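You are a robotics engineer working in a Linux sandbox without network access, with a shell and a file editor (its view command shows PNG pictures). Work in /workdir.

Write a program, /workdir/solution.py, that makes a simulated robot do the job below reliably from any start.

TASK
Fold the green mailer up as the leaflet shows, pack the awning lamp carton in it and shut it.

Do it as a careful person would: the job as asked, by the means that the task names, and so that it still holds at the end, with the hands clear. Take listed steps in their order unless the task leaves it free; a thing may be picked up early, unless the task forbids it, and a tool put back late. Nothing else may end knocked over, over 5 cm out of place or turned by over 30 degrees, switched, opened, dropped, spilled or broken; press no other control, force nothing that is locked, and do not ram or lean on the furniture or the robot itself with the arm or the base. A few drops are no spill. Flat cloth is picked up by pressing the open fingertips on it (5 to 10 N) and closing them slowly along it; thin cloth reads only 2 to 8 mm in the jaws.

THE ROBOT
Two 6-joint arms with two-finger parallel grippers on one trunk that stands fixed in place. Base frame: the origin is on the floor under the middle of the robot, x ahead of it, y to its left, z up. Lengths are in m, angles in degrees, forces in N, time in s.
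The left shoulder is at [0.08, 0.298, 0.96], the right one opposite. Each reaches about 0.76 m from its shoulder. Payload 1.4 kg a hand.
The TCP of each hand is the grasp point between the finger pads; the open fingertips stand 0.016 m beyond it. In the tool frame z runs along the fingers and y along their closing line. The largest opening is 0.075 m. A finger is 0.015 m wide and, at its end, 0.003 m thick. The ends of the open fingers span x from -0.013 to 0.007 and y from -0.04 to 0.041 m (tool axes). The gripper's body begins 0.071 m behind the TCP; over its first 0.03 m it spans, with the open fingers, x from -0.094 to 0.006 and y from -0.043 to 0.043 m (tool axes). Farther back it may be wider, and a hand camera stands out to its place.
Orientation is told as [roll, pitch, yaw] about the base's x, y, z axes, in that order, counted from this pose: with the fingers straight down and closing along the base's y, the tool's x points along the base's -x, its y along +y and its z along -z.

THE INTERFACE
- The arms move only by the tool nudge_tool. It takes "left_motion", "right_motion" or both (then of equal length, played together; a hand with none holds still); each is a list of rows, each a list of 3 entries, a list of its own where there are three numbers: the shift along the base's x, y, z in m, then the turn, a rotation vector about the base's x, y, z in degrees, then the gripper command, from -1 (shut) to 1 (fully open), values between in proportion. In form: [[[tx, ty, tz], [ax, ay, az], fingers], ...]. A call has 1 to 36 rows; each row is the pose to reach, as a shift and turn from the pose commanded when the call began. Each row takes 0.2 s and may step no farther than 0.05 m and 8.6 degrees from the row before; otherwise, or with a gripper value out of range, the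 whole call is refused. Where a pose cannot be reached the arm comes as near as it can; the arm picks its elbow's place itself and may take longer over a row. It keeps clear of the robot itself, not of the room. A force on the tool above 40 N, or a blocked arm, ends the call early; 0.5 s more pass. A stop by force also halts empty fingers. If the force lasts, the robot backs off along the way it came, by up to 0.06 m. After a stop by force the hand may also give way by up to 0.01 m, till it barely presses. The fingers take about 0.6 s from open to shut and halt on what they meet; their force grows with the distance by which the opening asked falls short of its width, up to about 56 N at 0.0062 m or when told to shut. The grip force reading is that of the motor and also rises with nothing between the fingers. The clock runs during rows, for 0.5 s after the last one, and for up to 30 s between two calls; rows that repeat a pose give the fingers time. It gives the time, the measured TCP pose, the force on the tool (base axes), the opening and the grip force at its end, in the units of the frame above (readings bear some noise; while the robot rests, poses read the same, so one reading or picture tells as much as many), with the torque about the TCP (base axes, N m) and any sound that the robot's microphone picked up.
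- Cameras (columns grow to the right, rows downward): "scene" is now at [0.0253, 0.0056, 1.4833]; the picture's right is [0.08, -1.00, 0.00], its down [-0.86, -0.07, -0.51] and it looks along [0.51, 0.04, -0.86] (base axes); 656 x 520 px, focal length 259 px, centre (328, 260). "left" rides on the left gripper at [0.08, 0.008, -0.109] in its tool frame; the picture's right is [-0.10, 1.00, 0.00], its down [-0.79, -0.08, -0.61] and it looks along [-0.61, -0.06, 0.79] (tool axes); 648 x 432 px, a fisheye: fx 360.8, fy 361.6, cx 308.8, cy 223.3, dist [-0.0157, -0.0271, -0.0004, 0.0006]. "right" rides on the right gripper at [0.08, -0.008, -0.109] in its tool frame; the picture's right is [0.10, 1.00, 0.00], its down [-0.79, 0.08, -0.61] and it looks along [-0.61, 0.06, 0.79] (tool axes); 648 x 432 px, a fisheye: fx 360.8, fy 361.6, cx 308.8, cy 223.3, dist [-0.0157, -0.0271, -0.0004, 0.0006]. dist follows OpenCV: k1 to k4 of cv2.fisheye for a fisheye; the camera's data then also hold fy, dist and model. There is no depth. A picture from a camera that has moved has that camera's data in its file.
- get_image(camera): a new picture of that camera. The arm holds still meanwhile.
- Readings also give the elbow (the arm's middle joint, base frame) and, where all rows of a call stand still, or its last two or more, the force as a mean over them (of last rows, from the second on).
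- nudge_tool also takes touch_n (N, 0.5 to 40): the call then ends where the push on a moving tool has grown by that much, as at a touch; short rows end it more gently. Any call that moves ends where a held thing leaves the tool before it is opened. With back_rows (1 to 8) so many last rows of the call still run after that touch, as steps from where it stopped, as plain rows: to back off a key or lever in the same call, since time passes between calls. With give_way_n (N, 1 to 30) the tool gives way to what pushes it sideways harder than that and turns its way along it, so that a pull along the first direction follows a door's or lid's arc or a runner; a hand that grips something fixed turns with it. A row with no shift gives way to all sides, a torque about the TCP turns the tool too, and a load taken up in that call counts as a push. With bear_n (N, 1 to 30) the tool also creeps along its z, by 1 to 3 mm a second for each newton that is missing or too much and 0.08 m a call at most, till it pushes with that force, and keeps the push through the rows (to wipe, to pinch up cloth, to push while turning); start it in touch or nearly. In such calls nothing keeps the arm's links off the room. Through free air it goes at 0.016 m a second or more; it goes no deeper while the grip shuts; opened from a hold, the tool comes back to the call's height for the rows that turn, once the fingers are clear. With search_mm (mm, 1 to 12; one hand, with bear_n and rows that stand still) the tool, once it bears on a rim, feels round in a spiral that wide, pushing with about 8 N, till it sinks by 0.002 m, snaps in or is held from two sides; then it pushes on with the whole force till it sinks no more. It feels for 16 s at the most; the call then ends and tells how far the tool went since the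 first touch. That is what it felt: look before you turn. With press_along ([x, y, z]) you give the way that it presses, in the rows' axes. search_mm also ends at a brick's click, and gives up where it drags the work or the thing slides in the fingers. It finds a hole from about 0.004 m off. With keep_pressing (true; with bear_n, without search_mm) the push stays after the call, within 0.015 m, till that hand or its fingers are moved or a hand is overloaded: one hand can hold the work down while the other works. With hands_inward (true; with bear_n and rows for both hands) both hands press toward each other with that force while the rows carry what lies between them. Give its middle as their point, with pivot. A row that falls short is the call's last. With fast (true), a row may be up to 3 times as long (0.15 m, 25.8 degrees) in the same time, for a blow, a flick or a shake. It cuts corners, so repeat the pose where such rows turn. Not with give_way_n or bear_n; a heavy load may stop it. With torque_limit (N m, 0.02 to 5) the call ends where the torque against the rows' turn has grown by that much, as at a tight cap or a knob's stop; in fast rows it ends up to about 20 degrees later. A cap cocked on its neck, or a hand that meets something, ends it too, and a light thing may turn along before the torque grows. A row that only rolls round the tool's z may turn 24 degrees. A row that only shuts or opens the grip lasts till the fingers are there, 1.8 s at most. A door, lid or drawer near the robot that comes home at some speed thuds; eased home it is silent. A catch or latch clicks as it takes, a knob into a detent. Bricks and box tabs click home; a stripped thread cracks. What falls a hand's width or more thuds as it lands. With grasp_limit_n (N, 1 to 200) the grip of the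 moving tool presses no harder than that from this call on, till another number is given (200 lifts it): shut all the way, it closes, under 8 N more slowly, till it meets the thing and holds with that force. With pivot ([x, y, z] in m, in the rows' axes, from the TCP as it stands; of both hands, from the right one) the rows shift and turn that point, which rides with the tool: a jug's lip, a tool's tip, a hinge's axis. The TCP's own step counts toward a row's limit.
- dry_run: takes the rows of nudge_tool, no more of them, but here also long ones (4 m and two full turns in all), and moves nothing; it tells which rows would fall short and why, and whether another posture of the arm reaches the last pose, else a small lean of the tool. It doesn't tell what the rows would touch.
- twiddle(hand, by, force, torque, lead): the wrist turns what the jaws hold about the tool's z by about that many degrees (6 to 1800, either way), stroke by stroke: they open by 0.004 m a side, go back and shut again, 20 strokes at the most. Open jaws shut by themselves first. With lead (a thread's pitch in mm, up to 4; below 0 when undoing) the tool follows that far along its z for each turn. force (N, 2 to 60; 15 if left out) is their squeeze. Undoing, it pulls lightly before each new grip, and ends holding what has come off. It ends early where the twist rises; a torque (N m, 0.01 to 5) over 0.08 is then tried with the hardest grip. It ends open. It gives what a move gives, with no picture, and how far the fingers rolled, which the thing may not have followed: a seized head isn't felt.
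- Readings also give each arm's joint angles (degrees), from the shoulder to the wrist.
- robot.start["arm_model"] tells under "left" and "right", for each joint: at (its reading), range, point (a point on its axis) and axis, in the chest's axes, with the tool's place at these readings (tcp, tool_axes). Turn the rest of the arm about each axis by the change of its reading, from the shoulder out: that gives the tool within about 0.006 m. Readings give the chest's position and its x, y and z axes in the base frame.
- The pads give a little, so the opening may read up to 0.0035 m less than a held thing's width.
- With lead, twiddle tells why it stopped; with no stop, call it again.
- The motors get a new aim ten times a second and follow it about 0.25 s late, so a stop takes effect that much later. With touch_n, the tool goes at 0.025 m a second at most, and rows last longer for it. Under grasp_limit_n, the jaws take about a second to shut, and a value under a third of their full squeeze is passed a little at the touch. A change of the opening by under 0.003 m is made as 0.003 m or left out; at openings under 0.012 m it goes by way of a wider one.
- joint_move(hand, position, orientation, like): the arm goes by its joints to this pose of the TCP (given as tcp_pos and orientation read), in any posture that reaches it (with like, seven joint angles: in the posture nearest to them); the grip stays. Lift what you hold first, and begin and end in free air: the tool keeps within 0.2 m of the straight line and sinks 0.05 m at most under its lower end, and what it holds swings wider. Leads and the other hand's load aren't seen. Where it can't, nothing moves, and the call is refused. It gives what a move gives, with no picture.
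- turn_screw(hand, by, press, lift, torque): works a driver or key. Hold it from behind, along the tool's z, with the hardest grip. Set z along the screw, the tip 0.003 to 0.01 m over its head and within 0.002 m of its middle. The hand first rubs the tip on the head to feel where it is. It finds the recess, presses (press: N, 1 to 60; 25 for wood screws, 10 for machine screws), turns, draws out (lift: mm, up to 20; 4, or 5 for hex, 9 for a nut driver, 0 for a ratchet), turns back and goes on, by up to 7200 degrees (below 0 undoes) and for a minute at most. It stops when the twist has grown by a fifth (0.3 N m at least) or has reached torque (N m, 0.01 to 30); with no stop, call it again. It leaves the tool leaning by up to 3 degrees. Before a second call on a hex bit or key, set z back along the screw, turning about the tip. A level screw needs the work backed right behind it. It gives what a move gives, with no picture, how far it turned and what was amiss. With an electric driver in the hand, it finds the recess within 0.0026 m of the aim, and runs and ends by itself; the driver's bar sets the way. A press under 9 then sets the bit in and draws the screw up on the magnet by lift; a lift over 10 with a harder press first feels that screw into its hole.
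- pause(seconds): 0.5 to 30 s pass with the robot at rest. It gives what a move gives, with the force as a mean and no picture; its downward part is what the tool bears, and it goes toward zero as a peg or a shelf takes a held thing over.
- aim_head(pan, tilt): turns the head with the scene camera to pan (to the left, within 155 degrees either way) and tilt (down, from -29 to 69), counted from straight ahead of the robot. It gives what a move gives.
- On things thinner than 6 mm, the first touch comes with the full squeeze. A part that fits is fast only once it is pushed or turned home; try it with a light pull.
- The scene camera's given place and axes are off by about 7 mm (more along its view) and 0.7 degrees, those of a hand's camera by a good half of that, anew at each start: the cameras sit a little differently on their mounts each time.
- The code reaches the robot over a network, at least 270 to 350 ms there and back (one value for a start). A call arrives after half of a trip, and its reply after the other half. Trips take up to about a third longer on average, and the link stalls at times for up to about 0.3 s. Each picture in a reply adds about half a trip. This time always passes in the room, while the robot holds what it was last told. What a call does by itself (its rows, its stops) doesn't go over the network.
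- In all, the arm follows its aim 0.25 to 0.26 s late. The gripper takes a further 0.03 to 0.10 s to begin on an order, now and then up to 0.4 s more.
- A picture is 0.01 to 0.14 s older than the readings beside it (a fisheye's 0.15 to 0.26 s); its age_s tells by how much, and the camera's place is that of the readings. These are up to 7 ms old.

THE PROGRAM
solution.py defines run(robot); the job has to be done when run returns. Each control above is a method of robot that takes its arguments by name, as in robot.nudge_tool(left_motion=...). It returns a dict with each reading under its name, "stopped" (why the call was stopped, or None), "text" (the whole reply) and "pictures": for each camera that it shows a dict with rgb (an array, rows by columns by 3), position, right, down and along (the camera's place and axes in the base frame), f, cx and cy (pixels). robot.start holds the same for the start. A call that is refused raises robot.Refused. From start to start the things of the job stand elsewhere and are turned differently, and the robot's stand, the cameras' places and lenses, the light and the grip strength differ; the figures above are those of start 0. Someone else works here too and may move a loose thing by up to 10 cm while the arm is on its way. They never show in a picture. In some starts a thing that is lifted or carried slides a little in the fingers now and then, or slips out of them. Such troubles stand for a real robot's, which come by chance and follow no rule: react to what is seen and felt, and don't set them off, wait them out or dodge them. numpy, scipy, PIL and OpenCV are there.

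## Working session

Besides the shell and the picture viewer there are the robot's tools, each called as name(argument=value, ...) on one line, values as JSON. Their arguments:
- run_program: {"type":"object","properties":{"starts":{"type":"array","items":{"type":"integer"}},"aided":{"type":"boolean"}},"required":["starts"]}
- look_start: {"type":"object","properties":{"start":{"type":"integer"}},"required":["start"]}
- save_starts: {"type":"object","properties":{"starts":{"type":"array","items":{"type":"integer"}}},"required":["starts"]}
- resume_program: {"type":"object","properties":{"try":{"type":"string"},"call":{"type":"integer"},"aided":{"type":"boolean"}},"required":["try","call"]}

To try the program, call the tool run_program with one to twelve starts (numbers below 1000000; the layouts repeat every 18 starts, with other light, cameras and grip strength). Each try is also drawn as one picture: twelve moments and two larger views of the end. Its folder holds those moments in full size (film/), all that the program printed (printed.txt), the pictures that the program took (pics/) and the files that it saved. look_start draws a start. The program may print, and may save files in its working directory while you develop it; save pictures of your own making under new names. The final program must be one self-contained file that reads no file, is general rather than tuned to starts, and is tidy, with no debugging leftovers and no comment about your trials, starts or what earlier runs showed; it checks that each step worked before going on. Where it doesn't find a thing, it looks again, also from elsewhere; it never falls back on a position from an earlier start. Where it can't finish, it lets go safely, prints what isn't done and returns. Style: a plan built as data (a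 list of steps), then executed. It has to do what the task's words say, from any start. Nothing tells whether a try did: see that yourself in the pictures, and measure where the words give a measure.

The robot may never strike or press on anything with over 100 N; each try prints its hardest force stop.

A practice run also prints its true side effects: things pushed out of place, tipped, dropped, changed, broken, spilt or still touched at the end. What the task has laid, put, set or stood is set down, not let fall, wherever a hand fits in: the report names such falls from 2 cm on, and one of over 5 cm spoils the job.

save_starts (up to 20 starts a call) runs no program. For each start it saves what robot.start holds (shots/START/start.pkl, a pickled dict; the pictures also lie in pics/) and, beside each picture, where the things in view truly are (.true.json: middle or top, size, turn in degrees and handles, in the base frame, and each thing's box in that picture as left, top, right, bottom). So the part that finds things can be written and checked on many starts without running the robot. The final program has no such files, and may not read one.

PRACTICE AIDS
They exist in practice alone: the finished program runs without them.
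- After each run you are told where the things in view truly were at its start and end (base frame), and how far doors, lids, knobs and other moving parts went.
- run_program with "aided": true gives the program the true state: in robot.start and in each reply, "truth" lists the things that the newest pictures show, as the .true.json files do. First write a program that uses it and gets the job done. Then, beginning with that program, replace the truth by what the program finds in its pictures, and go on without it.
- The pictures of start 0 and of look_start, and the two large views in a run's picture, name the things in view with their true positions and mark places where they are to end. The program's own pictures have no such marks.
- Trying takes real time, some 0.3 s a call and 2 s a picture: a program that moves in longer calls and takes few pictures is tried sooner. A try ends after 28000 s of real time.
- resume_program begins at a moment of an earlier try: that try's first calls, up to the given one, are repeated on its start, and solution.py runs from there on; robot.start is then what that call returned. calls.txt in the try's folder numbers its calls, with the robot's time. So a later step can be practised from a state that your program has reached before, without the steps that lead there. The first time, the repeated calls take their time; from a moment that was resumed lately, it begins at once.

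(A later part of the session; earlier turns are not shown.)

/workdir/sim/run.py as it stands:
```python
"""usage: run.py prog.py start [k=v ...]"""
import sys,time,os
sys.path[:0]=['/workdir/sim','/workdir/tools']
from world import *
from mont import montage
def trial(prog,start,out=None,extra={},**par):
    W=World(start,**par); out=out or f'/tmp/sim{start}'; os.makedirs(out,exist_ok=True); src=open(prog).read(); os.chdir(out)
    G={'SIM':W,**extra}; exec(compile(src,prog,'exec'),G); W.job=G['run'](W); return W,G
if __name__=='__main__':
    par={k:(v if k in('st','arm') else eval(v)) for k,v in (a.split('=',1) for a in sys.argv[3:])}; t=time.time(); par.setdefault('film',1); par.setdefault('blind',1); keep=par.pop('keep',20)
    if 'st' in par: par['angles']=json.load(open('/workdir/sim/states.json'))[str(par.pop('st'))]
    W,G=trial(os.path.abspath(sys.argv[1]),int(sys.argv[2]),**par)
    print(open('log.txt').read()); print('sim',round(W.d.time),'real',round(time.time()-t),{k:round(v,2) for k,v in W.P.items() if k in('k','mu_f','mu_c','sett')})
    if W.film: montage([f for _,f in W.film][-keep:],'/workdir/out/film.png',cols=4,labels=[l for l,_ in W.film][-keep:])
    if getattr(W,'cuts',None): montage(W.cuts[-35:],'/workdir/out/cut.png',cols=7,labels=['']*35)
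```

```bash
cd /workdir; grep -v look runs/026_start25/log.txt | cut -c1-170
```

```text
[81] holds 158s @321,164,-90 l[-238,-46,149]w75 r[4,-18,0]w0 LI=15 LW=95 RW=93
   option 5 of 18 0.007
[86] pinched 167s @321,164,-90 l[-101,168,13]w2 r[4,-18,0]w0 
[87] stage 170s @321,164,-90 l[-98,154,62]w2 r[5,-19,-1]w0 back=28 lid=-3
      to 40 short 12.6 model 2.8 gain 1.0 missing 6.8 dq [-1. -3.  1.  4. -0. -1.] [9.5, 1.3, -4.8]
[88] stage 172s @318,165,-89 l[-99,132,88]w2 r[4,-19,-1]w0 back=50 lid=-11
      to 62 short 9.5 model 3.5 gain 1.1 missing 3.9 dq [-1. -2.  2.  6.  1. -0.] [9.3, 2.4, -5.5]
[89] swept 172s @318,165,-89 l[-99,132,88]w2 r[4,-19,-1]w0 
[91] rests 175s @318,165,-89 l[-101,159,52]w2 r[4,-19,-1]w0 back=22 lid=-1 LW=99
[95] dragged 185s @382,167,-100 tilt(1, 2) l[-99,160,54]w2 r[257,-55,148]w75 
[97] let go 188s @381,169,-101 l[-88,149,126]w30 r[261,-49,148]w75 back=19 LW=95
   option 1 of 4 0.019
[102] holds 196s @381,169,-101 l[-124,-30,1]w0 r[262,-49,147]w75 
[107] stage 207s @381,169,-100 tilt(4, 8) l[-124,-28,0]w0 r[74,143,46]w0 back=30 LFE=4 LO=4
      to 50 short 12.6 model 1.4 gain 1.0 missing 2.8 dq [ 2. -2.  1. -1. -3.  1.] [10.8, -0.1, -4.3]
[108] stage 209s @381,169,-100 tilt(4, 8) l[-124,-28,0]w0 r[73,143,46]w0 
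      to 50 short 12.0 model 1.4 gain 1.35 missing 2.6 dq [ 2. -2.  0. -0. -3.  1.] [10.8, -1.3, -4.0]
[109] stage 210s @381,169,-100 tilt(4, 8) l[-124,-28,0]w0 r[73,142,47]w0 
      to 50 short 11.2 model 1.4 gain 1.7 missing 2.5 dq [ 2. -2.  0. -0. -3.  1.] [6.5, -3.1, -3.5]
[110] stage 212s @381,169,-101 tilt(3, 6) l[-124,-30,1]w0 r[47,97,68]w0 back=68 lid=3 LBE=-3
      to 70 short -1.7 model 1.8 gain 2.05 missing -0.4 dq [ 2. -2.  1. -1. -2.  1.] [10.3, 1.2, -3.2]
[111] stage 213s @369,166,-105 tilt(4, 8) l[-126,-28,1]w0 r[20,85,63]w0 back=76
      to 90 short -2.1 model 2.3 gain 1.98 missing -0.4 dq [ 3. -2.  1. -0. -2.  1.] [9.4, 0.8, -5.0]
[112] stage 215s @331,166,-121 l[-127,-29,1]w0 r[-8,85,37]w0 back=68 lid=-0 LO=0
      to 110 short -27.2 model 3.0 gain 1.91 missing -4.2 dq [ 2. -2.  1.  0. -2.  1.] [9.0, 0.5, -3.9]
[113] stage 217s @322,168,-125 l[-128,-30,1]w0 r[-7,78,17]w0 back=62
      to 130 short -34.7 model 3.9 gain 1.5 missing -5.1 dq [ 2. -1.  1.  2. -1. -1.] [7.3, -0.7, -3.5]
[114] stage 218s @320,168,-126 l[-128,-30,1]w0 r[-3,75,6]w0 
      to 150 short -30.1 model 5.2 gain 1.14 missing -4.5 dq [ 1.  2. -1.  2.  1. -1.] [-2.3, -5.4, 4.2]
[115] stage 220s @320,168,-126 tilt(1, 2) l[-128,-30,1]w0 r[-3,76,4]w0 
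      to 170 short -10.6 model 6.1 gain 0.82 missing -1.8 dq [ 1.  3. -1.  1.  4. -1.] [-6.7, -6.1, 6.3]
[116] swept 220s @320,168,-126 tilt(1, 2) l[-128,-30,1]w0 r[-3,76,4]w0 
   option 11 of 12 -0.101
   travel spare 0.0 [np.float64(0.077), np.float64(-0.079)]
   NO ROOM left [  3.  55. -37.   1.  43.  87.]
   NO ROOM left [ -2.  77. -76.  25.  50. 122.]
   NO ROOM left [ -3.  78. -76.  23.  51. 121.]
[121] stage 234s @279,239,-126 l[-110,304,75]w0 r[30,150,4]w0 back=36
      to -19 short -22.9 model 0.5 gain 1.0 missing -5.6 dq [-0.  6. -9.  5.  1. -1.] [-3.5, -0.1, 1.5]
   NO ROOM left [ -4.  83. -76.  17.  51. 120.]
[122] stage 236s @276,243,-128 l[-111,301,28]w0 r[26,156,4]w0 
      to -40 short -5.2 model 0.7 gain 0.84 missing -1.0 dq [-0.  5. -7.  6.  1. -0.] [-4.5, 0.1, 0.5]
   NO ROOM left [ -4.  88. -76.  11.  51. 119.]
[123] stage 238s @276,243,-128 l[-106,292,3]w0 r[26,156,4]w0 
      to -60 short 29.3 model 0.9 gain 0.8 missing 4.4 dq [-0.  7. -8.  7. -3.  0.] [4.1, -0.2, 4.9]
   NO ROOM left [ -4.  93. -76.   3.  51. 120.]
[124] stage 240s @276,243,-128 l[-108,294,5]w0 r[26,156,4]w0 
      to -60 short 31.9 model 0.9 gain 1.07 missing 4.7 dq [-0.  8. -9.  8. -3.  0.] [-4.8, -0.4, 6.2]
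   NO ROOM left [ -4.  93. -76.   3.  51. 120.]
[125] stage 241s @276,243,-128 l[-109,294,2]w0 r[26,156,4]w0 
      to -60 short 29.4 model 0.9 gain 1.33 missing 4.4 dq [-0.  6. -5.  6. -3.  1.] [-10.8, 0.7, 10.5]
   NO ROOM left [ -3.  94. -76.   7.  51. 120.]
[126] stage 243s @276,244,-128 l[-101,276,-15]w0 r[27,157,4]w0 
      to -80 short 60.5 model 1.1 gain 1.6 missing 8.7 dq [ 0.  3.  4.  5. -8.  2.] [9.9, -3.1, 8.8]
   NO ROOM left [ -2.  88. -56.  -6.  50. 122.]
[127] stage 244s @276,244,-128 l[-110,287,-1]w0 r[27,157,4]w0 
      to -80 short 78.4 model 1.1 gain 1.9 missing 11.0 dq [ 0.  5.  3.  8. -8.  2.] [10.7, -3.2, 11.0]
   NO ROOM left [ -2.  88. -56.  -6.  50. 122.]
[128] stage 246s @276,244,-128 l[-109,287,-1]w0 r[27,157,4]w0 
      to -80 short 78.0 model 1.1 gain 2.21 missing 10.9 dq [ 0.  6.  2.  9. -9.  2.] [10.4, -2.9, 12.0]
   NO ROOM left [ -2.  87. -52.  -9.  50. 123.]
   TEXT 129 stopped in row 5 (left hand): the arm was blocked (hand on something outside); the commanded pose is now the measured one
[130] cut short 248s @275,244,-128 l[-109,290,5]w0 r[26,158,6]w0 
[131] flipped 248s @275,244,-128 l[-109,290,5]w0 r[26,158,6]w0 
   NO ROOM left [ -1.  86. -50. -10.  50. 123.]
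[133] left 254s @275,244,-128 l[-180,283,106]w0 r[26,158,6]w0 
   travel spare 0.0 [np.float64(-0.037), np.float64(0.025)]
   NO ROOM left [  2.  78. -76.  -1.  49. 122.]
   TEXT 135 stopped in row 5 (right hand): the force on the tool passed its limit at 40 N (the readings are from after the stop); the commanded pose is now the measured o
[136] FAILED stopped 260s @245,287,-137 l[-223,-37,135]w75 r[18,176,8]w0 back=31
real 405
```

```bash
cd /workdir
ls -la exp | tail -30; cat exp/m4.py | cut -c1-260; grep -ln "def stand\b\|def raise_wall\|def raise_back" exp/*.py runs/*/solution.py | head -20
```

```text
-rw-r--r--  1 agent agent  1615 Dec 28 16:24 e1.py
-rw-r--r--  1 agent agent  1702 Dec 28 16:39 e2.py
-rw-r--r--  1 agent agent  2066 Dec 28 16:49 e3.py
-rw-r--r--  1 agent agent  2111 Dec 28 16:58 e4.py
-rw-r--r--  1 agent agent  3585 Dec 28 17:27 e5.py
-rw-r--r--  1 agent agent  2465 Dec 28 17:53 e6.py
-rw-r--r--  1 agent agent  4079 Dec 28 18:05 e7.py
-rw-r--r--  1 agent agent  2646 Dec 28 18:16 e8.py
-rw-r--r--  1 agent agent  2480 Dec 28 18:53 e9.py
-rw-r--r--  1 agent agent   135 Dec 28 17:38 fs.py
-rw-r--r--  1 agent agent  7470 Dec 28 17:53 hands.py
-rw-r--r--  1 agent agent  6215 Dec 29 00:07 job.py
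-rw-r--r--  1 agent agent  1796 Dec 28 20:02 m1.py
-rw-r--r--  1 agent agent  1622 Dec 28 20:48 m1p.py
-rw-r--r--  1 agent agent  1760 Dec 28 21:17 m2.py
-rw-r--r--  1 agent agent  2341 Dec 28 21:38 m3.py
-rw-r--r--  1 agent agent  2830 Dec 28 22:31 m4.py
-rw-r--r--  1 agent agent  2889 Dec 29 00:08 m5.py
-rw-r--r--  1 agent agent   163 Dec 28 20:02 r1.py
-rw-r--r--  1 agent agent 25618 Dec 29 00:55 steps.py
-rw-r--r--  1 agent agent 20619 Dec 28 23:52 steps_c10a.py
-rw-r--r--  1 agent agent 20235 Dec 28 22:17 steps_c8.py
-rw-r--r--  1 agent agent 23597 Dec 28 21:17 steps_old6.py
-rw-r--r--  1 agent agent  1122 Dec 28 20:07 x1.py
-rw-r--r--  1 agent agent   591 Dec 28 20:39 x2.py
-rw-r--r--  1 agent agent   392 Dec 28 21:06 x3.py
-rw-r--r--  1 agent agent  1272 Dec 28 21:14 x4.py
-rw-r--r--  1 agent agent   884 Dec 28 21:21 x5.py
-rw-r--r--  1 agent agent  1796 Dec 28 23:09 x6.py
-rw-r--r--  1 agent agent   551 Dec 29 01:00 z1.py
def leave(job,arm): let_go(job,arm); park(job,arm)
def plan(job):
    s=job.memo.setdefault('side','left' if job.box[1,3]>0 else 'right'); L=job.arms[s]; R=job.other(L); o=L.out; m=MIRROR[s]; t=R.side
    W=(SIM and SIM.P.get('W')) or globals().get('WORK',(0.40,0.17,-91)); W=(W[0],-m*W[1],W[2] if m<0 else -180-W[2])
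    x1=job.memo.setdefault('x1',min(W[0],job.box[0,3]))
    across=[(b,l) for l in (25,35,45) for b in (90,70,50,30)]; far=[(b,l) for l in (40,35,46) for b in (90,70,50,30)]
    def flap(a): g=MIRROR[a.side]; return (sweep,a,a.side+' outer',(g*0.158,-0.005),(g*0.238,-0.005),slanted(leaning(a.out,40,-AWAY),range(8,41,4)),92,(a.side+' top',a.side+' inner'))
    def front_ear(a): g=MIRROR[a.side]; return (sweep,a,a.side+' front ear',(g*0.148,-0.1),(g*0.166,-0.1),[leaning(a.out,l,c) for l in (15,25,35,5) for c in (a.out,a.out-0.5*AWAY,a.out-AWAY)],168)
    def back_ear(a): g=MIRROR[a.side]; return (sweep,a,a.side+' back ear',(g*0.147,0.093),(g*0.1665,0.093),slanted(leaning(a.out,40,-AWAY),range(0,41,4)),170)
    def back_ear_up(a): g=MIRROR[a.side]; return (sweep,a,a.side+' back ear',(g*0.147,0.105),(g*0.1665,0.105),[leaning(-AWAY+k*a.out,l,-AWAY+c*a.out) for l in (25,35) for k in (0,0.5) for c in (0,1,5)],168)
    def pry_ear(a): return (pry,L,a.side+' back ear',a.out*EAR_U+0.093*AWAY,a.out,0.0624,-AWAY)
    def pry_flap(a): return (pry,L,a.side+' inner',a.out*INNER_U,a.out,0.061,-AWAY,range(12,41,4))
    def holder(a): return (hold,a,0.05*a.out-0.015*AWAY,across)
    return [(park,R),pry_ear(L),holder(R),back_ear(L),(let_go,R),(park,R),(drag,L,place_at(x1,*W[1:])),      #0..6
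      pry_ear(R),holder(L),back_ear(R),(stand_by,L),                                       #6..10
      holder(R),(raise_back,L,False),(raise_back,L,False,30),(leave,R),                             #11..14
      (slide,L,place_at(*W)),(let_go,L),pry_flap(L),pry_flap(R),                                    #15..18
      (pry,L,'front',0.035*o-HALF_V*AWAY,-AWAY,0.0629,o,(0,10,20,30)),(stand_by,L),                 #19..20
      (hold,R,-0.07*o+0.014*AWAY,far),
      (sweep,L,'front',(-m*0.02,-0.113),(-m*0.02,-0.1285),[leaning(-AWAY,l,o) for l in (35,30,25,20,15,10)],job.memo.setdefault('front',150 if job.box[1,3]>0.19 else 140),(),30,38),
      front_ear(L),(stand_by,R),(hold,L,0.02*o-0.005*AWAY,across),front_ear(R),(let_go,L),          #23..27
      (raise_back,L,True,0,place_at(W[0]+0.01,*W[1:])),flap(R),(roll,R,True),                             #28..29
      (unpinch,L),back_ear_up(L),flap(L),(roll,L,False),(park,L),(unpinch,R),(park,R)]
def main(job):
    P=plan(job); a,b=(SIM and SIM.P.get('range')) or globals().get('RANGE',(0,99))
    for k,(f,*args) in list(enumerate(P))[a:b]:
        print('==',k,f.__name__,args[0].side,args[1] if len(args)>1 and isinstance(args[1],str) else ''); f(job,*args)
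exp/steps.py
exp/steps_c10a.py
exp/steps_c8.py
exp/steps_old6.py
runs/015_start13/solution.py
runs/015_start2/solution.py
runs/015_start4/solution.py
runs/015_start40/solution.py
runs/016_start13/solution.py
runs/016_start2/solution.py
runs/016_start4/solution.py
runs/016_start40/solution.py
runs/017_start13/solution.py
runs/017_start16/solution.py
runs/017_start2/solution.py
runs/017_start22/solution.py
runs/017_start4/solution.py
runs/018_start0/solution.py
runs/018_start13/solution.py
runs/018_start14/solution.py
```

```bash
cd /workdir; wc -l exp/*.py src/*.py sim/*.py tools/*; cat tools/bx.sh tools/rs.sh tools/sum.sh tools/tl.sh
```

```text
    33 exp/basic.py
    34 exp/e1.py
    27 exp/e2.py
    31 exp/e3.py
    33 exp/e4.py
    48 exp/e5.py
    39 exp/e6.py
    61 exp/e7.py
    44 exp/e8.py
    31 exp/e9.py
     1 exp/fs.py
   113 exp/hands.py
    80 exp/job.py
    25 exp/m1.py
    21 exp/m1p.py
    25 exp/m2.py
    27 exp/m3.py
    27 exp/m4.py
    27 exp/m5.py
     4 exp/r1.py
   509 exp/steps.py
   425 exp/steps_c10a.py
   421 exp/steps_c8.py
   482 exp/steps_old6.py
    21 exp/x1.py
    10 exp/x2.py
     7 exp/x3.py
    15 exp/x4.py
    14 exp/x5.py
    20 exp/x6.py
    10 exp/z1.py
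    38 src/body.py
    35 src/cam.py
   128 src/fit.py
   133 src/kin.py
    67 src/model.py
   139 src/motion.py
    48 src/mount.py
    15 sim/run.py
   200 sim/world.py
     2 tools/build.sh
     3 tools/bx.sh
    29 tools/dev.py
    25 tools/dry.py
    17 tools/fake.py
    19 tools/frc.py
    11 tools/kk.py
    10 tools/lg.py
     2 tools/lg.sh
    16 tools/mont.py
     4 tools/par.sh
    15 tools/pr.py
     8 tools/rs.sh
     4 tools/sum.sh
    46 tools/t_clear.py
    24 tools/t_clear2.py
    15 tools/t_col.py
    22 tools/t_fit.py
    14 tools/t_force.py
    14 tools/t_layouts.py
    13 tools/t_lean.py
    19 tools/t_mount.py
    20 tools/t_outline.py
    13 tools/t_probe.py
     3 tools/tl.sh
  3836 total
#!/bin/bash
# usage: bx.sh out.py files...
o=$1; shift; cd /workdir; cat src/kin.py src/cam.py src/model.py src/body.py src/fit.py src/mount.py src/motion.py exp/job.py "$@" > $o
#!/bin/bash
# usage: rs.sh try call "extra python" files... : build solution.py for resume_program
t=$1; c=$2; x=$3; shift; shift; shift; cd /workdir; tools/bx.sh solution.py "$@"
python3 - <<P
import pickle
st=pickle.load(open('runs/$t/log.pkl','rb'))['states'][$c]
open('solution.py','a').write('\nSTATE='+repr(st)+"\nPICS=('scene',)\n$x\n")
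P
#!/bin/bash
# usage: sum.sh prog "opts" starts... : one line per start
p=$1; o=$2; shift; shift; echo "$@" | tr ' ' '\n' | xargs -P2 -I{} sh -c "python3 /workdir/sim/run.py $p {} $o > /tmp/o{}.txt 2>&1"
for s in "$@"; do f=/tmp/o$s.txt; if grep -q "FAILED\|Traceback" $f; then echo "$s FAIL $(grep '^==' $f | tail -1) | $(grep 'TEXT' $f | grep -v click | tail -1 | cut -c12-100) | $(grep 'FAILED\|Error' $f | tail -1 | cut -c1-110)"; else echo "$s ok clicks=$(grep -c click $f) $(grep '^END' $f | cut -c1-170) $(grep '^sim' $f | cut -c1-9)"; fi; done
#!/bin/bash
# usage: tl.sh "pattern" starts... : show own-sim logs from a pattern on
p=$1; shift; for s in "$@"; do echo "## $s"; if grep -q "^== $p " /tmp/o$s.txt; then sed -n "/^== $p /,\$p" /tmp/o$s.txt; else tail -9 /tmp/o$s.txt; fi | grep -v "look\|^$" | cut -c1-${W:-150}; done
```

```bash
cd /workdir; cat exp/steps.py
```

```text
def crease(name, angles={}):
    """A panel's crease in the mailer's frame: a point on it, and its direction."""
    parent, point, axis, _ = PANELS[name]
    M = fold(angles)[parent]
    return apply(M, vec(*point, CARD / 2)), M[:3, :3] @ vec(*axis, 0)


def steps(a, b, size):
    return np.linspace(a, b, int(np.ceil(abs(b - a) / size)) + 1)[1:]


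def along(w, distance):
    return w.but(shift=distance * w.T[:3, 2])


def slack(w):
    return w.but(push=(0, 0, 0), twist=(0, 0, 0))


def place_at(x, y, yaw):
    return pose(rz(np.radians(yaw)), (x, y, 0.74))


def rim_planes(outline):
    corners = cv2.convexHull(np.float32(outline))[:, 0].astype(float)
    edges = np.roll(corners, -1, 0) - corners
    normals = edges[:, ::-1] * (1, -1) / np.linalg.norm(edges, axis=1, keepdims=True)
    return normals, np.sum(normals * corners, 1)


RIMS = {name: rim_planes(panel[3]) for name, panel in PANELS.items()}


def beside(name, points):
    """How far outside a panel's rim points of the flat blank lie; below 0 on the panel."""
    return (points[:, :2] @ RIMS[name][0].T - RIMS[name][1]).max(1)


def card_clearance(placed, points):
    """How far points lie from the nearest panel."""
    local = {name: apply(inverse(M), points) for name, M in placed.items()}
    return np.min([np.hypot(np.maximum(beside(name, p), 0), p[:, 2] - CARD / 2) for name, p in local.items()], 0) - CARD / 2


def room(job, arm, w, placed=None, whole=False):
    """How much room an arm has at a way: to its joints' limits, the robot's body, the table, the other arm and the card."""
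    q, turning = solve(arm.side, job.box @ w.T)
    read, other = q - arm.offset + arm.strain(q, w.carried(job.box)), job.other(arm)
    centres, as_read = balls(arm.side, q, w.opening), balls(arm.side, read, w.opening)
    radius = BALL_RADIUS - (0 if whole else WORKING)
    found = [0.15 * min(turning, (read - JOINT_LOW).min(), (JOINT_HIGH - read).min(), 1.35 - abs(q[4])), body_clearance(arm.side, as_read),
             (centres[:, 2] - radius - job.box[2, 3]).min(), arm_clearance(as_read, balls(other.side, other.aim, other.opening))]
    if placed:
        found.append((card_clearance(placed, apply(inverse(job.box), centres)) - radius).min())
    return min(found)


def first_with_room(job, arm, options, make, need=0.012):
    """The first option whose ways leave the arm room enough, else the one that leaves most.
    `make` gives an option's ways, each with the crease angles that have changed by then."""
    rooms = []
    for option in options:
        rooms.append(min(room(job, arm, w, fold({**job.angle, **angles})) for w, angles in make(option)))
        if rooms[-1] >= need:
            break
    if max(rooms) < need or len(rooms) > 1: print('   option', int(np.argmax(rooms)), 'of', len(options), round(max(rooms), 3))
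    return options[int(np.argmax(rooms))]


def by_joints(job, arm, a, b):
    """Ways from one way to another with the tool's place going straight and the wrist's joints turning evenly."""
    qa, qb = (solve(arm.side, job.box @ w.T)[0] for w in (a, b))
    count = int(max(gap(a.T, b.T)[0] / 0.045, np.abs(qb - qa).max() / 0.135)) + 1
    return [Way(pose(job.box[:3, :3].T @ forward(arm.side, qa + t * (qb - qa))[:3, :3], a.toward(b, t).T[:3, 3]),
                a.toward(b, t).opening) for t in np.arange(1, count + 1) / count]


def travel(job, arm, goal):
    """Takes the hand through free air, by the shortest of some detours that keeps it clear of everything."""
    if goal.opening < arm.opening - 0.01:
        job.go(arm, slack(job.now(arm)).but(opening=goal.opening), grip=200)
    here, placed = slack(job.now(arm)), fold(job.angle)

    def lifted(w, height, shift):
        return w.but(shift=UP * max(0, height - w.T[2, 3]) + shift)

    shifts = [vec(0, 0, 0), -0.05 * AWAY, 0.07 * arm.out - 0.03 * AWAY, 0.04 * AWAY]
    routes = [[here, lifted(here, h, a), lifted(goal, h, b), goal] for h in (0.08, 0.12, 0.16, 0.2, 0.25) for a in shifts for b in shifts]
    routes.sort(key=lambda r: sum(gap(a.T, b.T)[0] for a, b in zip(r, r[1:])))
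    ends = [(w.T[:3, 3], room(job, arm, w, placed, True)) for w in (here, goal)]
    best, most = None, -np.inf
    for route in routes:
        path, spare = [w for a, b in zip(route, route[1:]) for w in by_joints(job, arm, a, b)], 0.0
        for w in path:
            need = min([0.025] + [free - 0.002 + 0.15 * np.linalg.norm(w.T[:3, 3] - p) for p, free in ends])
            spare = min(spare, room(job, arm, w, placed, True) - need)
            if spare <= most:
                break
        if spare > most:
            best, most = path, spare
        if most == 0:
            break
    if most < 0 or min(f for _, f in ends) < 0.005: print('   travel spare', round(most, 3), [round(f, 3) for _, f in ends])
    job.go(arm, *best, step=0.047, degrees=8.2)


def park(job, arm):
    job.refresh()
    travel(job, arm, way(vec(0.3, -0.46 * MIRROR[arm.side], 0.95), leaning(vec(-1, 0, 0), 0, vec(-1, 0, 0)), OPEN).carried(inverse(job.box)))


def pry_way(name, option, z, lean, push=(0, 0, 0), opening=OPEN, inward=0.0):
    """The open hand over a flat panel, one fingertip just short of its crease and the other just beyond its end."""
    root, out, length, camera = STARTS[name]
    a = np.radians(option[1])
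    return way(root + (length + 0.006 - OPEN + inward) * out + (z + 0.006 * abs(np.sin(a))) * UP, leaning(out, lean, camera) @ ry(-a), opening, -out, push=push)


def pry_option(job, arm, name):
    return first_with_room(job, arm, [(tilt, slant) for tilt in (38, 33) for slant in range(0, 41, 4)], lambda o: [
        (pry_way(name, o, z, lean, -f * UP), {}) for z, lean, f in ((0.06, 3, 0), (0, 3, 0), (0, 3, 11), (0, -o[0], 11), (0.04, -o[0], 0))])


def pry(job, arm, name, again=2):
    """Starts a flat panel: one finger holds its root down, the other lifts its end by friction."""
    job.refresh()
    _, out, length, _ = STARTS[name]
    option, variant = pry_option(job, arm, name), job.memo.get('variant', 0)

    def at(*args, **more):
        return pry_way(name, option, *args, **more)

    level = 3.0
    travel(job, arm, at(0.05, level))
    job.look(arm)
    job.go(arm, at(0.022, level), step=0.02)
    job.look(arm)
    press = -min(11, *(0.054 / give(job, arm, at(0, a), UP) for a in (level, -option[0]))) * UP
    for _ in range(2):
        if job.go(arm, at(0.009, level), *[at(CARD, level, t * press) for t in (0, 0.2, 0.45, 0.7, 1, 1)], step=0.0035, must=False):
            break
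    job.show('landed')
    if variant == 0:
        job.go(arm, *[at(CARD, a, press, length - 0.003, 0.003) for a in (1.2, 1.2, 0.6, 0.6)], grip=200)
        job.show('narrowed')
        leans, inward = [0, -1.5, *np.linspace(-4, -option[0], 10)], 0.005
    else:
        leans, inward = [*np.arange(level, -2, -0.4), -2.8, -4, -5.7, *np.linspace(-8, -option[0], 10)], 0.003
    job.go(arm, *[at(CARD + 0.0025 * np.sin(np.radians(max(0, -a))), a, press, length, inward).but(opening=0) for a in leans], grip=round(-0.42 * press[2], 1), must=False)
    print('   press', press[2].round(1), option, variant)
    job.show('tilted')
    here = job.now(arm).but(opening=OPEN)
    here = here.but(shift=(OPEN - arm.opening + 0.004) / 2 * np.sign(here.T[:3, 1] @ out) * here.T[:3, 1])
    job.go(arm, here.but(push=0.5 * here.push), slack(here).but(shift=0.005 * UP), slack(here).but(shift=0.04 * UP), at(0.07, -10), grip=200)
    job.show('pried')
    job.refresh()
    if job.angle[name] < 8 and again:
        job.memo['variant'] = 1 - variant
        return pry(job, arm, name, again - 1)
    job.expect(job.angle[name] > 8, 'pry')


# Where a flat panel is started: a point on its crease, the way to its end, its length, and the camera's side.
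STARTS = {"front": (vec(-0.035, -HALF_V, 0), -AWAY, 0.0629, -RIGHT),
          **{f"{side} inner": (s * INNER_U * RIGHT, s * RIGHT, 0.061, -AWAY) for side, s in MIRROR.items()},
          **{f"{side} wing": (vec(s * WING_U, 0.208, 0), s * RIGHT, 0.0542, -AWAY) for side, s in MIRROR.items()}}


def hold(job, arm, spot, postures, force=10, against=(0, 0, 0), opening=0, ahead={}):
    """Presses the floor down with the fingertips; a posture is (bearing of the camera from the robot's side outward, lean)."""
    job.refresh()

    def make(posture):
        toward, camera = (np.sin(a) * arm.out - np.cos(a) * AWAY for a in np.radians((posture[0], posture[-1] if posture[2:] else posture[0])))
        return way(spot + 0.004 * UP, leaning(toward, posture[1], camera), opening)

    w = make(first_with_room(job, arm, postures, lambda p: [(make(p), ahead), (make(p).but(shift=0.08 * UP), {})]))
    force = min(force, 0.2 / np.abs(arm.strain(solve(arm.side, job.box @ w.T)[0], w.but(push=-UP).carried(job.box))).max())
    travel(job, arm, w.but(shift=0.07 * UP))
    job.look(arm)
    job.go(arm, w.but(shift=0.016 * UP, pace=0.025), w.but(pace=GENTLE), *[w.but(push=-f * force * UP) for f in (0.05, 0.15, 0.3, 0.5, 0.7, 0.85, 1)],
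           w.but(push=force * (0.12 * vec(*against) - UP)))
    job.show('holds')


def let_go(job, arm):
    here = job.now(arm)
    free = slack(here)
    top = first_with_room(job, arm, [free.but(shift=h * UP + d * (arm.out - AWAY)) for h in (0.12, 0.09, 0.06) for d in (0, 0.02)], lambda w: [(w, {})])
    job.go(arm, here.but(push=0.5 * here.push), free, free.but(shift=0.03 * UP), top)


def spring(name, angle, start=0.0):
    """The moment with which a crease resists when it is folded on from where it rested."""
    length = {"front": 0.21, "back": 0.21, "lid": 0.19, "flap": 0.185, "ear": 0.058, "outer": 0.133, "top": 0.127, "wing": 0.12, "inner": 0.127}
    sense = np.sign(angle - start)
    bent = sense * angle - max(sense * start, 0.59 * (sense * angle - 15))
    return sense * STIFFNESS * length[name.split()[-1]] * np.radians(bent + min(5, bent))


STIFFNESS = 1.0
FINGER_PROFILE = np.array([(-0.07, -0.094, 0.027), (-0.055, -0.075, 0.025), (-0.033, -0.045, 0.016), (-0.0111, -0.026, 0.0073), (0.016, -0.0076, 0.0025)])
SHUT_FINGERS = np.array([(x, side * np.interp(z, *FINGER_PROFILE[:, [0, 2]].T), z - TIP) for z in np.linspace(-0.07, 0.016, 44)
                         for x in np.linspace(np.interp(z, *FINGER_PROFILE[:, :2].T), 0.006, 9) for side in (-1, 1)]
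                        + [(x, y, z - TIP) for x in np.linspace(-0.094, 0.006, 6) for y in (-0.043, 0.043) for z in (-0.071, -0.08, -0.09)])


def behind(names, angles, point, R, sense=1):
    """Where the tip of shut fingers is when they touch panels from outside, as near to a point of the first as can be."""
    placed = fold(angles)
    tip, normal = apply(placed[names[0]], point), sense * placed[names[0]][:3, 2]
    sunk = 0.0
    for name in names:
        points = apply(inverse(placed[name]), tip + SHUT_FINGERS @ R.T)
        sunk = max([sunk, *CARD / 2 + sense * (points[beside(name, points) < 0, 2] - CARD / 2)])
    return tip - sunk * normal, normal


def fold_along(job, arm, at, stages, fine, most=2.8, gain=1.0):
    """Follows a course in stages; `at` gives a loaded way and the direction in which it advances.
    Where the hand trails, the card is stiffer than thought, and it pushes harder."""

    def scaled(x):
        w, onward = at(x)
        return w.but(push=w.push + (gain - 1) * (w.push @ onward) * onward)

    for a, b in zip(stages, stages[1:]):
        ways = list(map(scaled, steps(a, b, fine)))
        for _ in range(3):
            if not job.go(arm, *ways, step=0.015, must=False):
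                job.show('cut short')
                return
            goal, onward = at(b)
            short, force = (goal.T - inverse(job.box) @ arm.measured())[:3, 3] @ onward, goal.push @ onward
            J = onward @ job.box[:3, :3].T @ jacobian(arm.side, arm.joints + arm.offset)[:3]
            missing = short / (J / JOINT_STIFFNESS @ J)
            job.show('stage'); print('      to', round(b), 'short', round(short * 1e3, 1), 'model', round(force, 1), 'gain', round(gain, 2), 'missing', round(missing, 1), 'dq', np.degrees(arm.aim - arm.joints).round(), job.reply[arm.side + '_wrist_force'])
            gain = np.clip(gain + np.clip(missing, -2, 2) * force / (force ** 2 + 6), 0.8, most)
            if short < 0.008 or gain >= most:
                break
            ways = [job.now(arm).toward(scaled(b), 0.5), scaled(b)]


def sweep(job, arm, name, near, far, postures, to, also=(), wait=0, slant=0):
    """Shut fingers get behind a panel and fold it. They touch at `near`, or toward `far` while the table is in the way."""
    job.refresh()
    pivot, axis = crease(name, job.angle)

    def at(angle, R, loaded=True):
        R = R @ ry(-np.radians(slant) * (angle - start) / (to - start))
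        angles = {**job.angle, name: angle}
        edge = end_at(angle)
        lowest = 0.005 + (0.85 * (end_at(min(angle, 60))[2] - end_at(start)[2]) if angle < 90 and flat else 0)
        for t in np.linspace(0, 1, 25):
            aimed = vec(*near, 0) * (1 - t) + t * vec(*far, 0)
            tip, normal = behind((name, *also), angles, aimed, R)
            if tip[2] >= lowest:
                break
        on_edge = np.clip(normal @ R[:, 2] / -0.3, 0, 1)
        toward = unit(normal - 0.65 * on_edge * (normal @ R[:, 2]) * R[:, 2])
        lever = max(np.cross(tip + on_edge * (edge - tip) - pivot, toward) @ axis, 0.03)
        return way(np.maximum(tip, (-1, -1, 0.004)), R, 0, push=loaded * toward * spring(name, angle, start) / lever)

    def end_at(angle):
        return apply(fold({**job.angle, name: angle})[(name, *also)[-1]], vec(*far, 0))

    start = job.angle[name]
    M = fold(job.angle)[name]
    outward = M[:3, :3] @ unit(vec(*far, 0) - vec(*near, 0))
    flat = M[2, 2] > 0.85
    aside = unit(outward * (1, 1, 0)) if flat else unit(0.6 * outward - M[:3, 2] * (1, 1, 0))
    k = first_with_room(job, arm, range(len(postures)), lambda k: [w for R in [postures[k]] for w in (
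        (at(start, R).but(shift=0.018 * aside), {}), (at(start, R).but(shift=0.018 * aside + 0.05 * UP), {}),
        *[(at(a, R), {name: a}) for a in np.linspace(start, to, 5)])], need=0.012)
    R = postures[k]
    under = at(start, R, False)
    travel(job, arm, under.but(shift=0.018 * aside + 0.05 * UP))
    job.look(arm)
    approach = [under.but(shift=a * aside + b * UP, pace=c) for a, b, c in ((0.018, 0.015, STEADY), (0.013, 0.003, GENTLE), (0, 0, 0.006))]
    if flat:
        approach = slip_under(under, aside)
    job.go(arm, *approach, *[at(a, R) for a in steps(start, start + 20, 7)], step=0.015)
    job.show('started')
    fold_along(job, arm, lambda a: (at(a, R), unit(at(a, R).push)), [start + 20, *np.arange(to, start + 40, -35)[::-1]], 7)
    job.show('swept')
    if wait:
        job.note(job.robot.pause(seconds=wait))
    rest = rest_after(to) - 10
    free = at(rest, R, False)
    job.go(arm, *[at(a, R, False) for a in steps(to, rest, 25)], along(free, -0.03).but(shift=0.01 * UP), along(free, -0.04).but(shift=0.06 * UP), step=0.02)
    job.show('left')


def slanted(R, slants):
    return [R @ ry(-np.radians(a)) for a in slants]


# The course of a roll: all three creases together, the outer wall, the hand's lean, its push inward and down.
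ROLL = np.array([(100, 30, 55, 0.3, 0), (140, 55, 55, 0.5, 0), (158, 72, 48, 1.2, 0.3), (178, 91, 30, 2.2, 0.8),
                 (205, 91, 18, 1, 1.8), (235, 91, 0, 0, 2), (270, 91, 0, 0, 2)])


def roll(job, arm, stay, v=-0.012):
    """One finger rolls the inner wall over the ears and down while the other raises the outer wall; then they squeeze it home."""
    job.refresh()
    names = outer, top, inner = [f"{arm.side} {n}" for n in ("outer", "top", "inner")]
    s, first = MIRROR[arm.side], vec(*(job.angle[n] for n in names))
    start = first.sum()

    def course(turned):
        return [np.interp(turned, ROLL[:, 0], column) for column in ROLL.T[1:]]

    def angles(turned):
        rise, done = course(turned)[0], min(1, (turned - start) / max(20, 150 - start))
        return dict(zip(names, (1 - done) * first * turned / start + done * vec(rise, (turned - rise) / 2, (turned - rise) / 2)))

    def at(turned, slant, loaded=True):
        _, lean, inward, down = course(turned)
        R, placed = leaning(arm.out, lean, -AWAY) @ ry(-np.radians(slant)), fold(angles(turned))
        tip = behind([inner], angles(turned), vec(s * (INNER_U + 0.044), v, 0), R)[0]
        across = R[:, 1] * np.sign(R[:, 1] @ arm.out)
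        to_wall = -apply(inverse(placed[outer]), tip)[2] / min(-1e-3, placed[outer][:3, 2] @ across)
        opening = np.interp(turned, (145, 165), (OPEN, min(OPEN, to_wall)))
        return way(tip, R, opening, -arm.out, push=-loaded * (inward * arm.out + down * UP))

    slant = first_with_room(job, arm, range(6, 35, 4), lambda g: [(at(start, g).but(shift=0.02 * arm.out), {})] + [
        (at(a, g), angles(a)) for a in (140, 160, 200, 235, 270)])
    beside_it = at(start, slant, False).but(shift=0.02 * arm.out)
    travel(job, arm, beside_it.but(shift=0.02 * arm.out + 0.03 * UP))
    job.look(arm)
    job.go(arm, beside_it, *[at(a, slant) for a in steps(start, 180, 7)], step=0.015, grip=20)
    job.show('over')
    job.go(arm, *[at(a, slant) for a in steps(180, 225, 6)], step=0.015)
    job.show('half')
    job.go(arm, *[at(a, slant) for a in steps(225, 270, 6)], *[at(270, slant).but(opening=0)] * 3, step=0.015)
    job.show('squeezed')
    job.expect(0.004 < arm.opening < 0.015, 'roll')
    job.go(arm, *[at(270, slant).but(opening=0, push=-3 * UP)] * 2, grip=200)
    if not stay:
        unpinch(job, arm)


def slip_under(under, aside):
    """Ways by which shut fingers come down beside a raised edge and slide under it along the table."""
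    low = under.but(shift=-0.002 * UP)
    return [under.but(shift=0.018 * aside + 0.015 * UP, pace=STEADY), low.but(shift=0.015 * aside, pace=GENTLE),
            low.but(shift=0.015 * aside, push=-1.5 * UP), low.but(push=-UP - aside, pace=0.005)]


def unpinch(job, arm):
    here = slack(job.now(arm))
    job.go(arm, here, here.but(opening=0.03), here.but(opening=0.03), along(here, -0.06).but(opening=0.03, shift=0.02 * UP), grip=200)
    job.show('let go')


def give(job, arm, w, direction):
    """How far the soft joints let the tool yield for each newton from a direction."""
    J = jacobian(arm.side, solve(arm.side, job.box @ w.T)[0])[:3]
    return np.linalg.norm((J / JOINT_STIFFNESS) @ J.T @ job.box[:3, :3] @ direction)


def relax(job, arm):
    """Takes the sideways strain out of an arm."""
    here = job.now(arm)
    job.go(arm, here.but(shift=(inverse(job.box) @ arm.measured() - here.T)[:3, 3] * (0.8, 0.8, 0)), step=0.01)


def rest_after(angle):
    return 0.59 * max(0, angle - 15)


def stand_by(job, arm):
    """Lifts a hand and takes it aside, out of the other's way."""
    job.refresh()
    if arm.push.any():
        let_go(job, arm)
    travel(job, arm, way(0.24 * arm.out - 0.04 * AWAY + 0.15 * UP, leaning(arm.out - AWAY, 25, 0.3 * arm.out - AWAY), OPEN))


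def pinching(name, angles, slant, opening=0.0, deep=0.024, aside=0.0):
    """A hand whose jaws have a side panel's end between them; with slant the wrist lies toward the robot."""
    root, out, length, camera = STARTS[name]
    M = fold(angles)[name]
    return way(apply(M, root + (length - deep) * out + aside * AWAY + CARD / 2 * UP), M[:3, :3] @ aim(-out, camera) @ ry(-np.radians(slant)), opening)


def pinch(job, arm, around, low=False):
    """Takes a panel between the jaws; one that lies low is scooped up."""
    around = around.but(opening=0.056 if low else 0.036)
    aside = unit(-around.T[:3, 2] * (1, 1, 0)) if low else -around.T[:3, 2]
    travel(job, arm, around.but(shift=0.03 * aside + 0.04 * UP if low else 0.07 * aside))
    job.look(arm)
    if low:
        lowest = around.T[2, 3] + TIP * around.T[2, 2] - 0.03 * abs(around.T[2, 1]) - 0.007 * abs(around.T[2, 0])
        around = around.but(shift=(0.002 - lowest) * UP)
        job.go(arm, *slip_under(around, aside))
    else:
        job.go(arm, along(around, -0.04), around, step=0.02)
    job.go(arm, *[around.but(opening=0)] * 3, grip=200)
    job.show('pinched')
    job.expect(0.0005 < arm.opening < 0.006, 'pinch')
    job.refresh()


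def drag(job, arm, name, goal):
    """Takes a started panel and draws the flat blank to a place by it."""
    job.refresh()
    moved = inverse(job.box) @ goal
    angle, slant = first_with_room(job, arm, [(a, g) for g in range(0, 41, 5) for a in (45, 52, 60)], lambda o: [
        (pinching(name, {**job.angle, name: o[0]}, o[1], 0.056).but(shift=h * UP).carried(M), {}) for h in (0, 0.04) for M in (np.eye(4), moved)])
    pinch(job, arm, pinching(name, {**job.angle, name: angle}, slant), True)
    shift_to(job, arm, goal)
    here, out = slack(job.now(arm)).but(opening=0.05), STARTS[name][1]
    job.go(arm, here, here.but(shift=0.025 * out + 0.015 * UP), here.but(shift=0.03 * out + 0.04 * UP))
    job.show('let go')


def shift_to(job, arm, goal):
    for _ in range(3):
        job.refresh()
        if gap(job.box, goal)[0] < 0.008 and gap(job.box, goal)[1] < 0.035:
            break
        job.go(arm, job.now(arm).carried(inverse(job.box) @ goal), step=0.02)
        job.show('dragged')
    job.refresh()


def raise_back(job, arm, stages=(45, 70, 95, 120, 135, 148, 160), lid=32):
    """Carries the lid by a wing so that the back wall is folded over forward and the lid backward."""
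    job.refresh()
    start = dict(job.angle)

    def angles(back):
        return {**start, "back": back, "lid": min(0.6 * back, lid) - back}

    def at(state, slant):
        return pinching(arm.side + " wing", state, slant, deep=0.04, aside=-0.04)

    def loaded(back):
        state = angles(back)
        w, (low, _), (high, _) = at(state, slant), crease("back", state), crease("lid", state)
        moments, onward = [spring(n, state[n], start[n]) for n in ("back", "lid")], np.cross(RIGHT, unit(high - low))
        push = (moments[0] - moments[1]) / WALL * onward
        twist = (moments[1] - np.cross(apply(w.T, vec(0, 0, TIP)) - high, push)[0]) * RIGHT
        return w.but(push=push - np.interp(back, (60, 90, 115, 140), (0, 2, 2, 0)) * unit(high - low), twist=twist), onward

    slant = first_with_room(job, arm, range(-21, 31, 3), lambda g: [(along(at(start, g), -0.07).but(opening=0.036), {}), (at(start, g).but(shift=0.01 * UP), {})] + [
        (at(angles(a), g), angles(a)) for a in stages], 0.005)
    pinch(job, arm, at(start, slant))
    fold_along(job, arm, loaded, [start["back"], *stages], 4, 1.1)
    job.show('swept')
    job.refresh()
    end = dict(job.angle)
    rest = {**end, "back": rest_after(end["back"]), "lid": -rest_after(-end["lid"])}
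    job.go(arm, *[at({n: end[n] + t * (rest[n] - end[n]) for n in end}, slant) for t in steps(0, 1, 0.12)], step=0.02)
    job.show('rests')


# The course of the back wall's fold: its angle, the fingertip's place along the crease and from it, the hand's lean.
BACK = np.array([(20, 0.082, 0.095, 58), (55, 0.06, 0.09, 62), (90, 0.025, 0.082, 65), (120, 0.02, 0.068, 62), (145, 0.025, 0.054, 56), (172, 0.03, 0.05, 50)])


def fold_back(job, arm, to=170):
    """Shut fingers reach behind the raised lid from the side and fold the back wall over onto the floor."""
    job.refresh()
    s, start, (pivot, axis) = MIRROR[arm.side], dict(job.angle), crease("back")

    def angles(back):
        return {**start, "back": back, "lid": np.interp(back, (start["back"], 60, 120, 150, 172), (start["lid"], 6, 3, 0, -30))}

    def at(back, slant, loaded=True):
        u, r, lean = (np.interp(back, BACK[:, 0], column) for column in BACK.T[1:])
        R = leaning(arm.out, lean, -AWAY) @ ry(-np.radians(slant))
        tip, normal = behind(("lid", "back") if r > WALL else ("back", "lid"), angles(back), vec(s * u, HALF_V + r, 0), R)
        return way(np.maximum(tip, (-1, -1, 0.005)), R, 0, push=loaded * normal * spring("back", back, start["back"]) / r), normal

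    first = start["back"]
    slant = first_with_room(job, arm, range(-12, 13, 3), lambda g: [(at(first, g)[0].but(shift=0.05 * arm.out + 0.02 * UP), {})] + [
        (at(a, g)[0], angles(a)) for a in (55, 90, 120, 145, to)], 0.004)
    under = at(first, slant, False)[0].but(shift=-0.003 * UP)
    travel(job, arm, under.but(shift=0.05 * arm.out + 0.02 * UP))
    job.look(arm)
    job.go(arm, under.but(shift=0.04 * arm.out), under, step=0.012)
    fold_along(job, arm, lambda a: at(a, slant), [first, 50, 70, 90, 110, 130, 150, to], 5)
    job.show('swept')
    return [at(a, slant, False)[0] for a in steps(to, 75, 15)]


def flip_lid(job, arm, to=-100):
    job.refresh()
    s, start = MIRROR[arm.side], dict(job.angle)

    def at(lid, R, loaded=True):
        tip, normal = behind(("flap", "lid"), {**start, "lid": lid}, vec(s * 0.075, FLAP_V + 0.012, 0), R, -1)
        return way(tip, R, 0, push=loaded * normal * -spring("lid", lid, start["lid"] + 20) / 0.14), normal

    first = start["lid"]
    R = first_with_room(job, arm, [leaning(arm.out - k * AWAY, l, c * UP) for l in (75, 65, 55) for k in (0, 0.25) for c in (1, -1)], lambda R: [
        (at(first, R)[0].but(shift=0.04 * arm.out), {})] + [(at(a, R)[0], {"lid": a}) for a in np.linspace(first, to, 4)], 0.006)
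    under = at(first, R, False)[0].but(shift=-0.004 * at(first, R)[1])
    travel(job, arm, under.but(shift=0.04 * arm.out))
    job.look(arm)
    job.go(arm, under, step=0.012)
    fold_along(job, arm, lambda a: at(a, R), np.linspace(first, to, 6), 5)
    job.show('flipped')
    job.go(arm, *[at(a, R, False)[0] for a in steps(to, first, 15)], under.but(shift=0.04 * arm.out), step=0.02)
    job.show('left')
```

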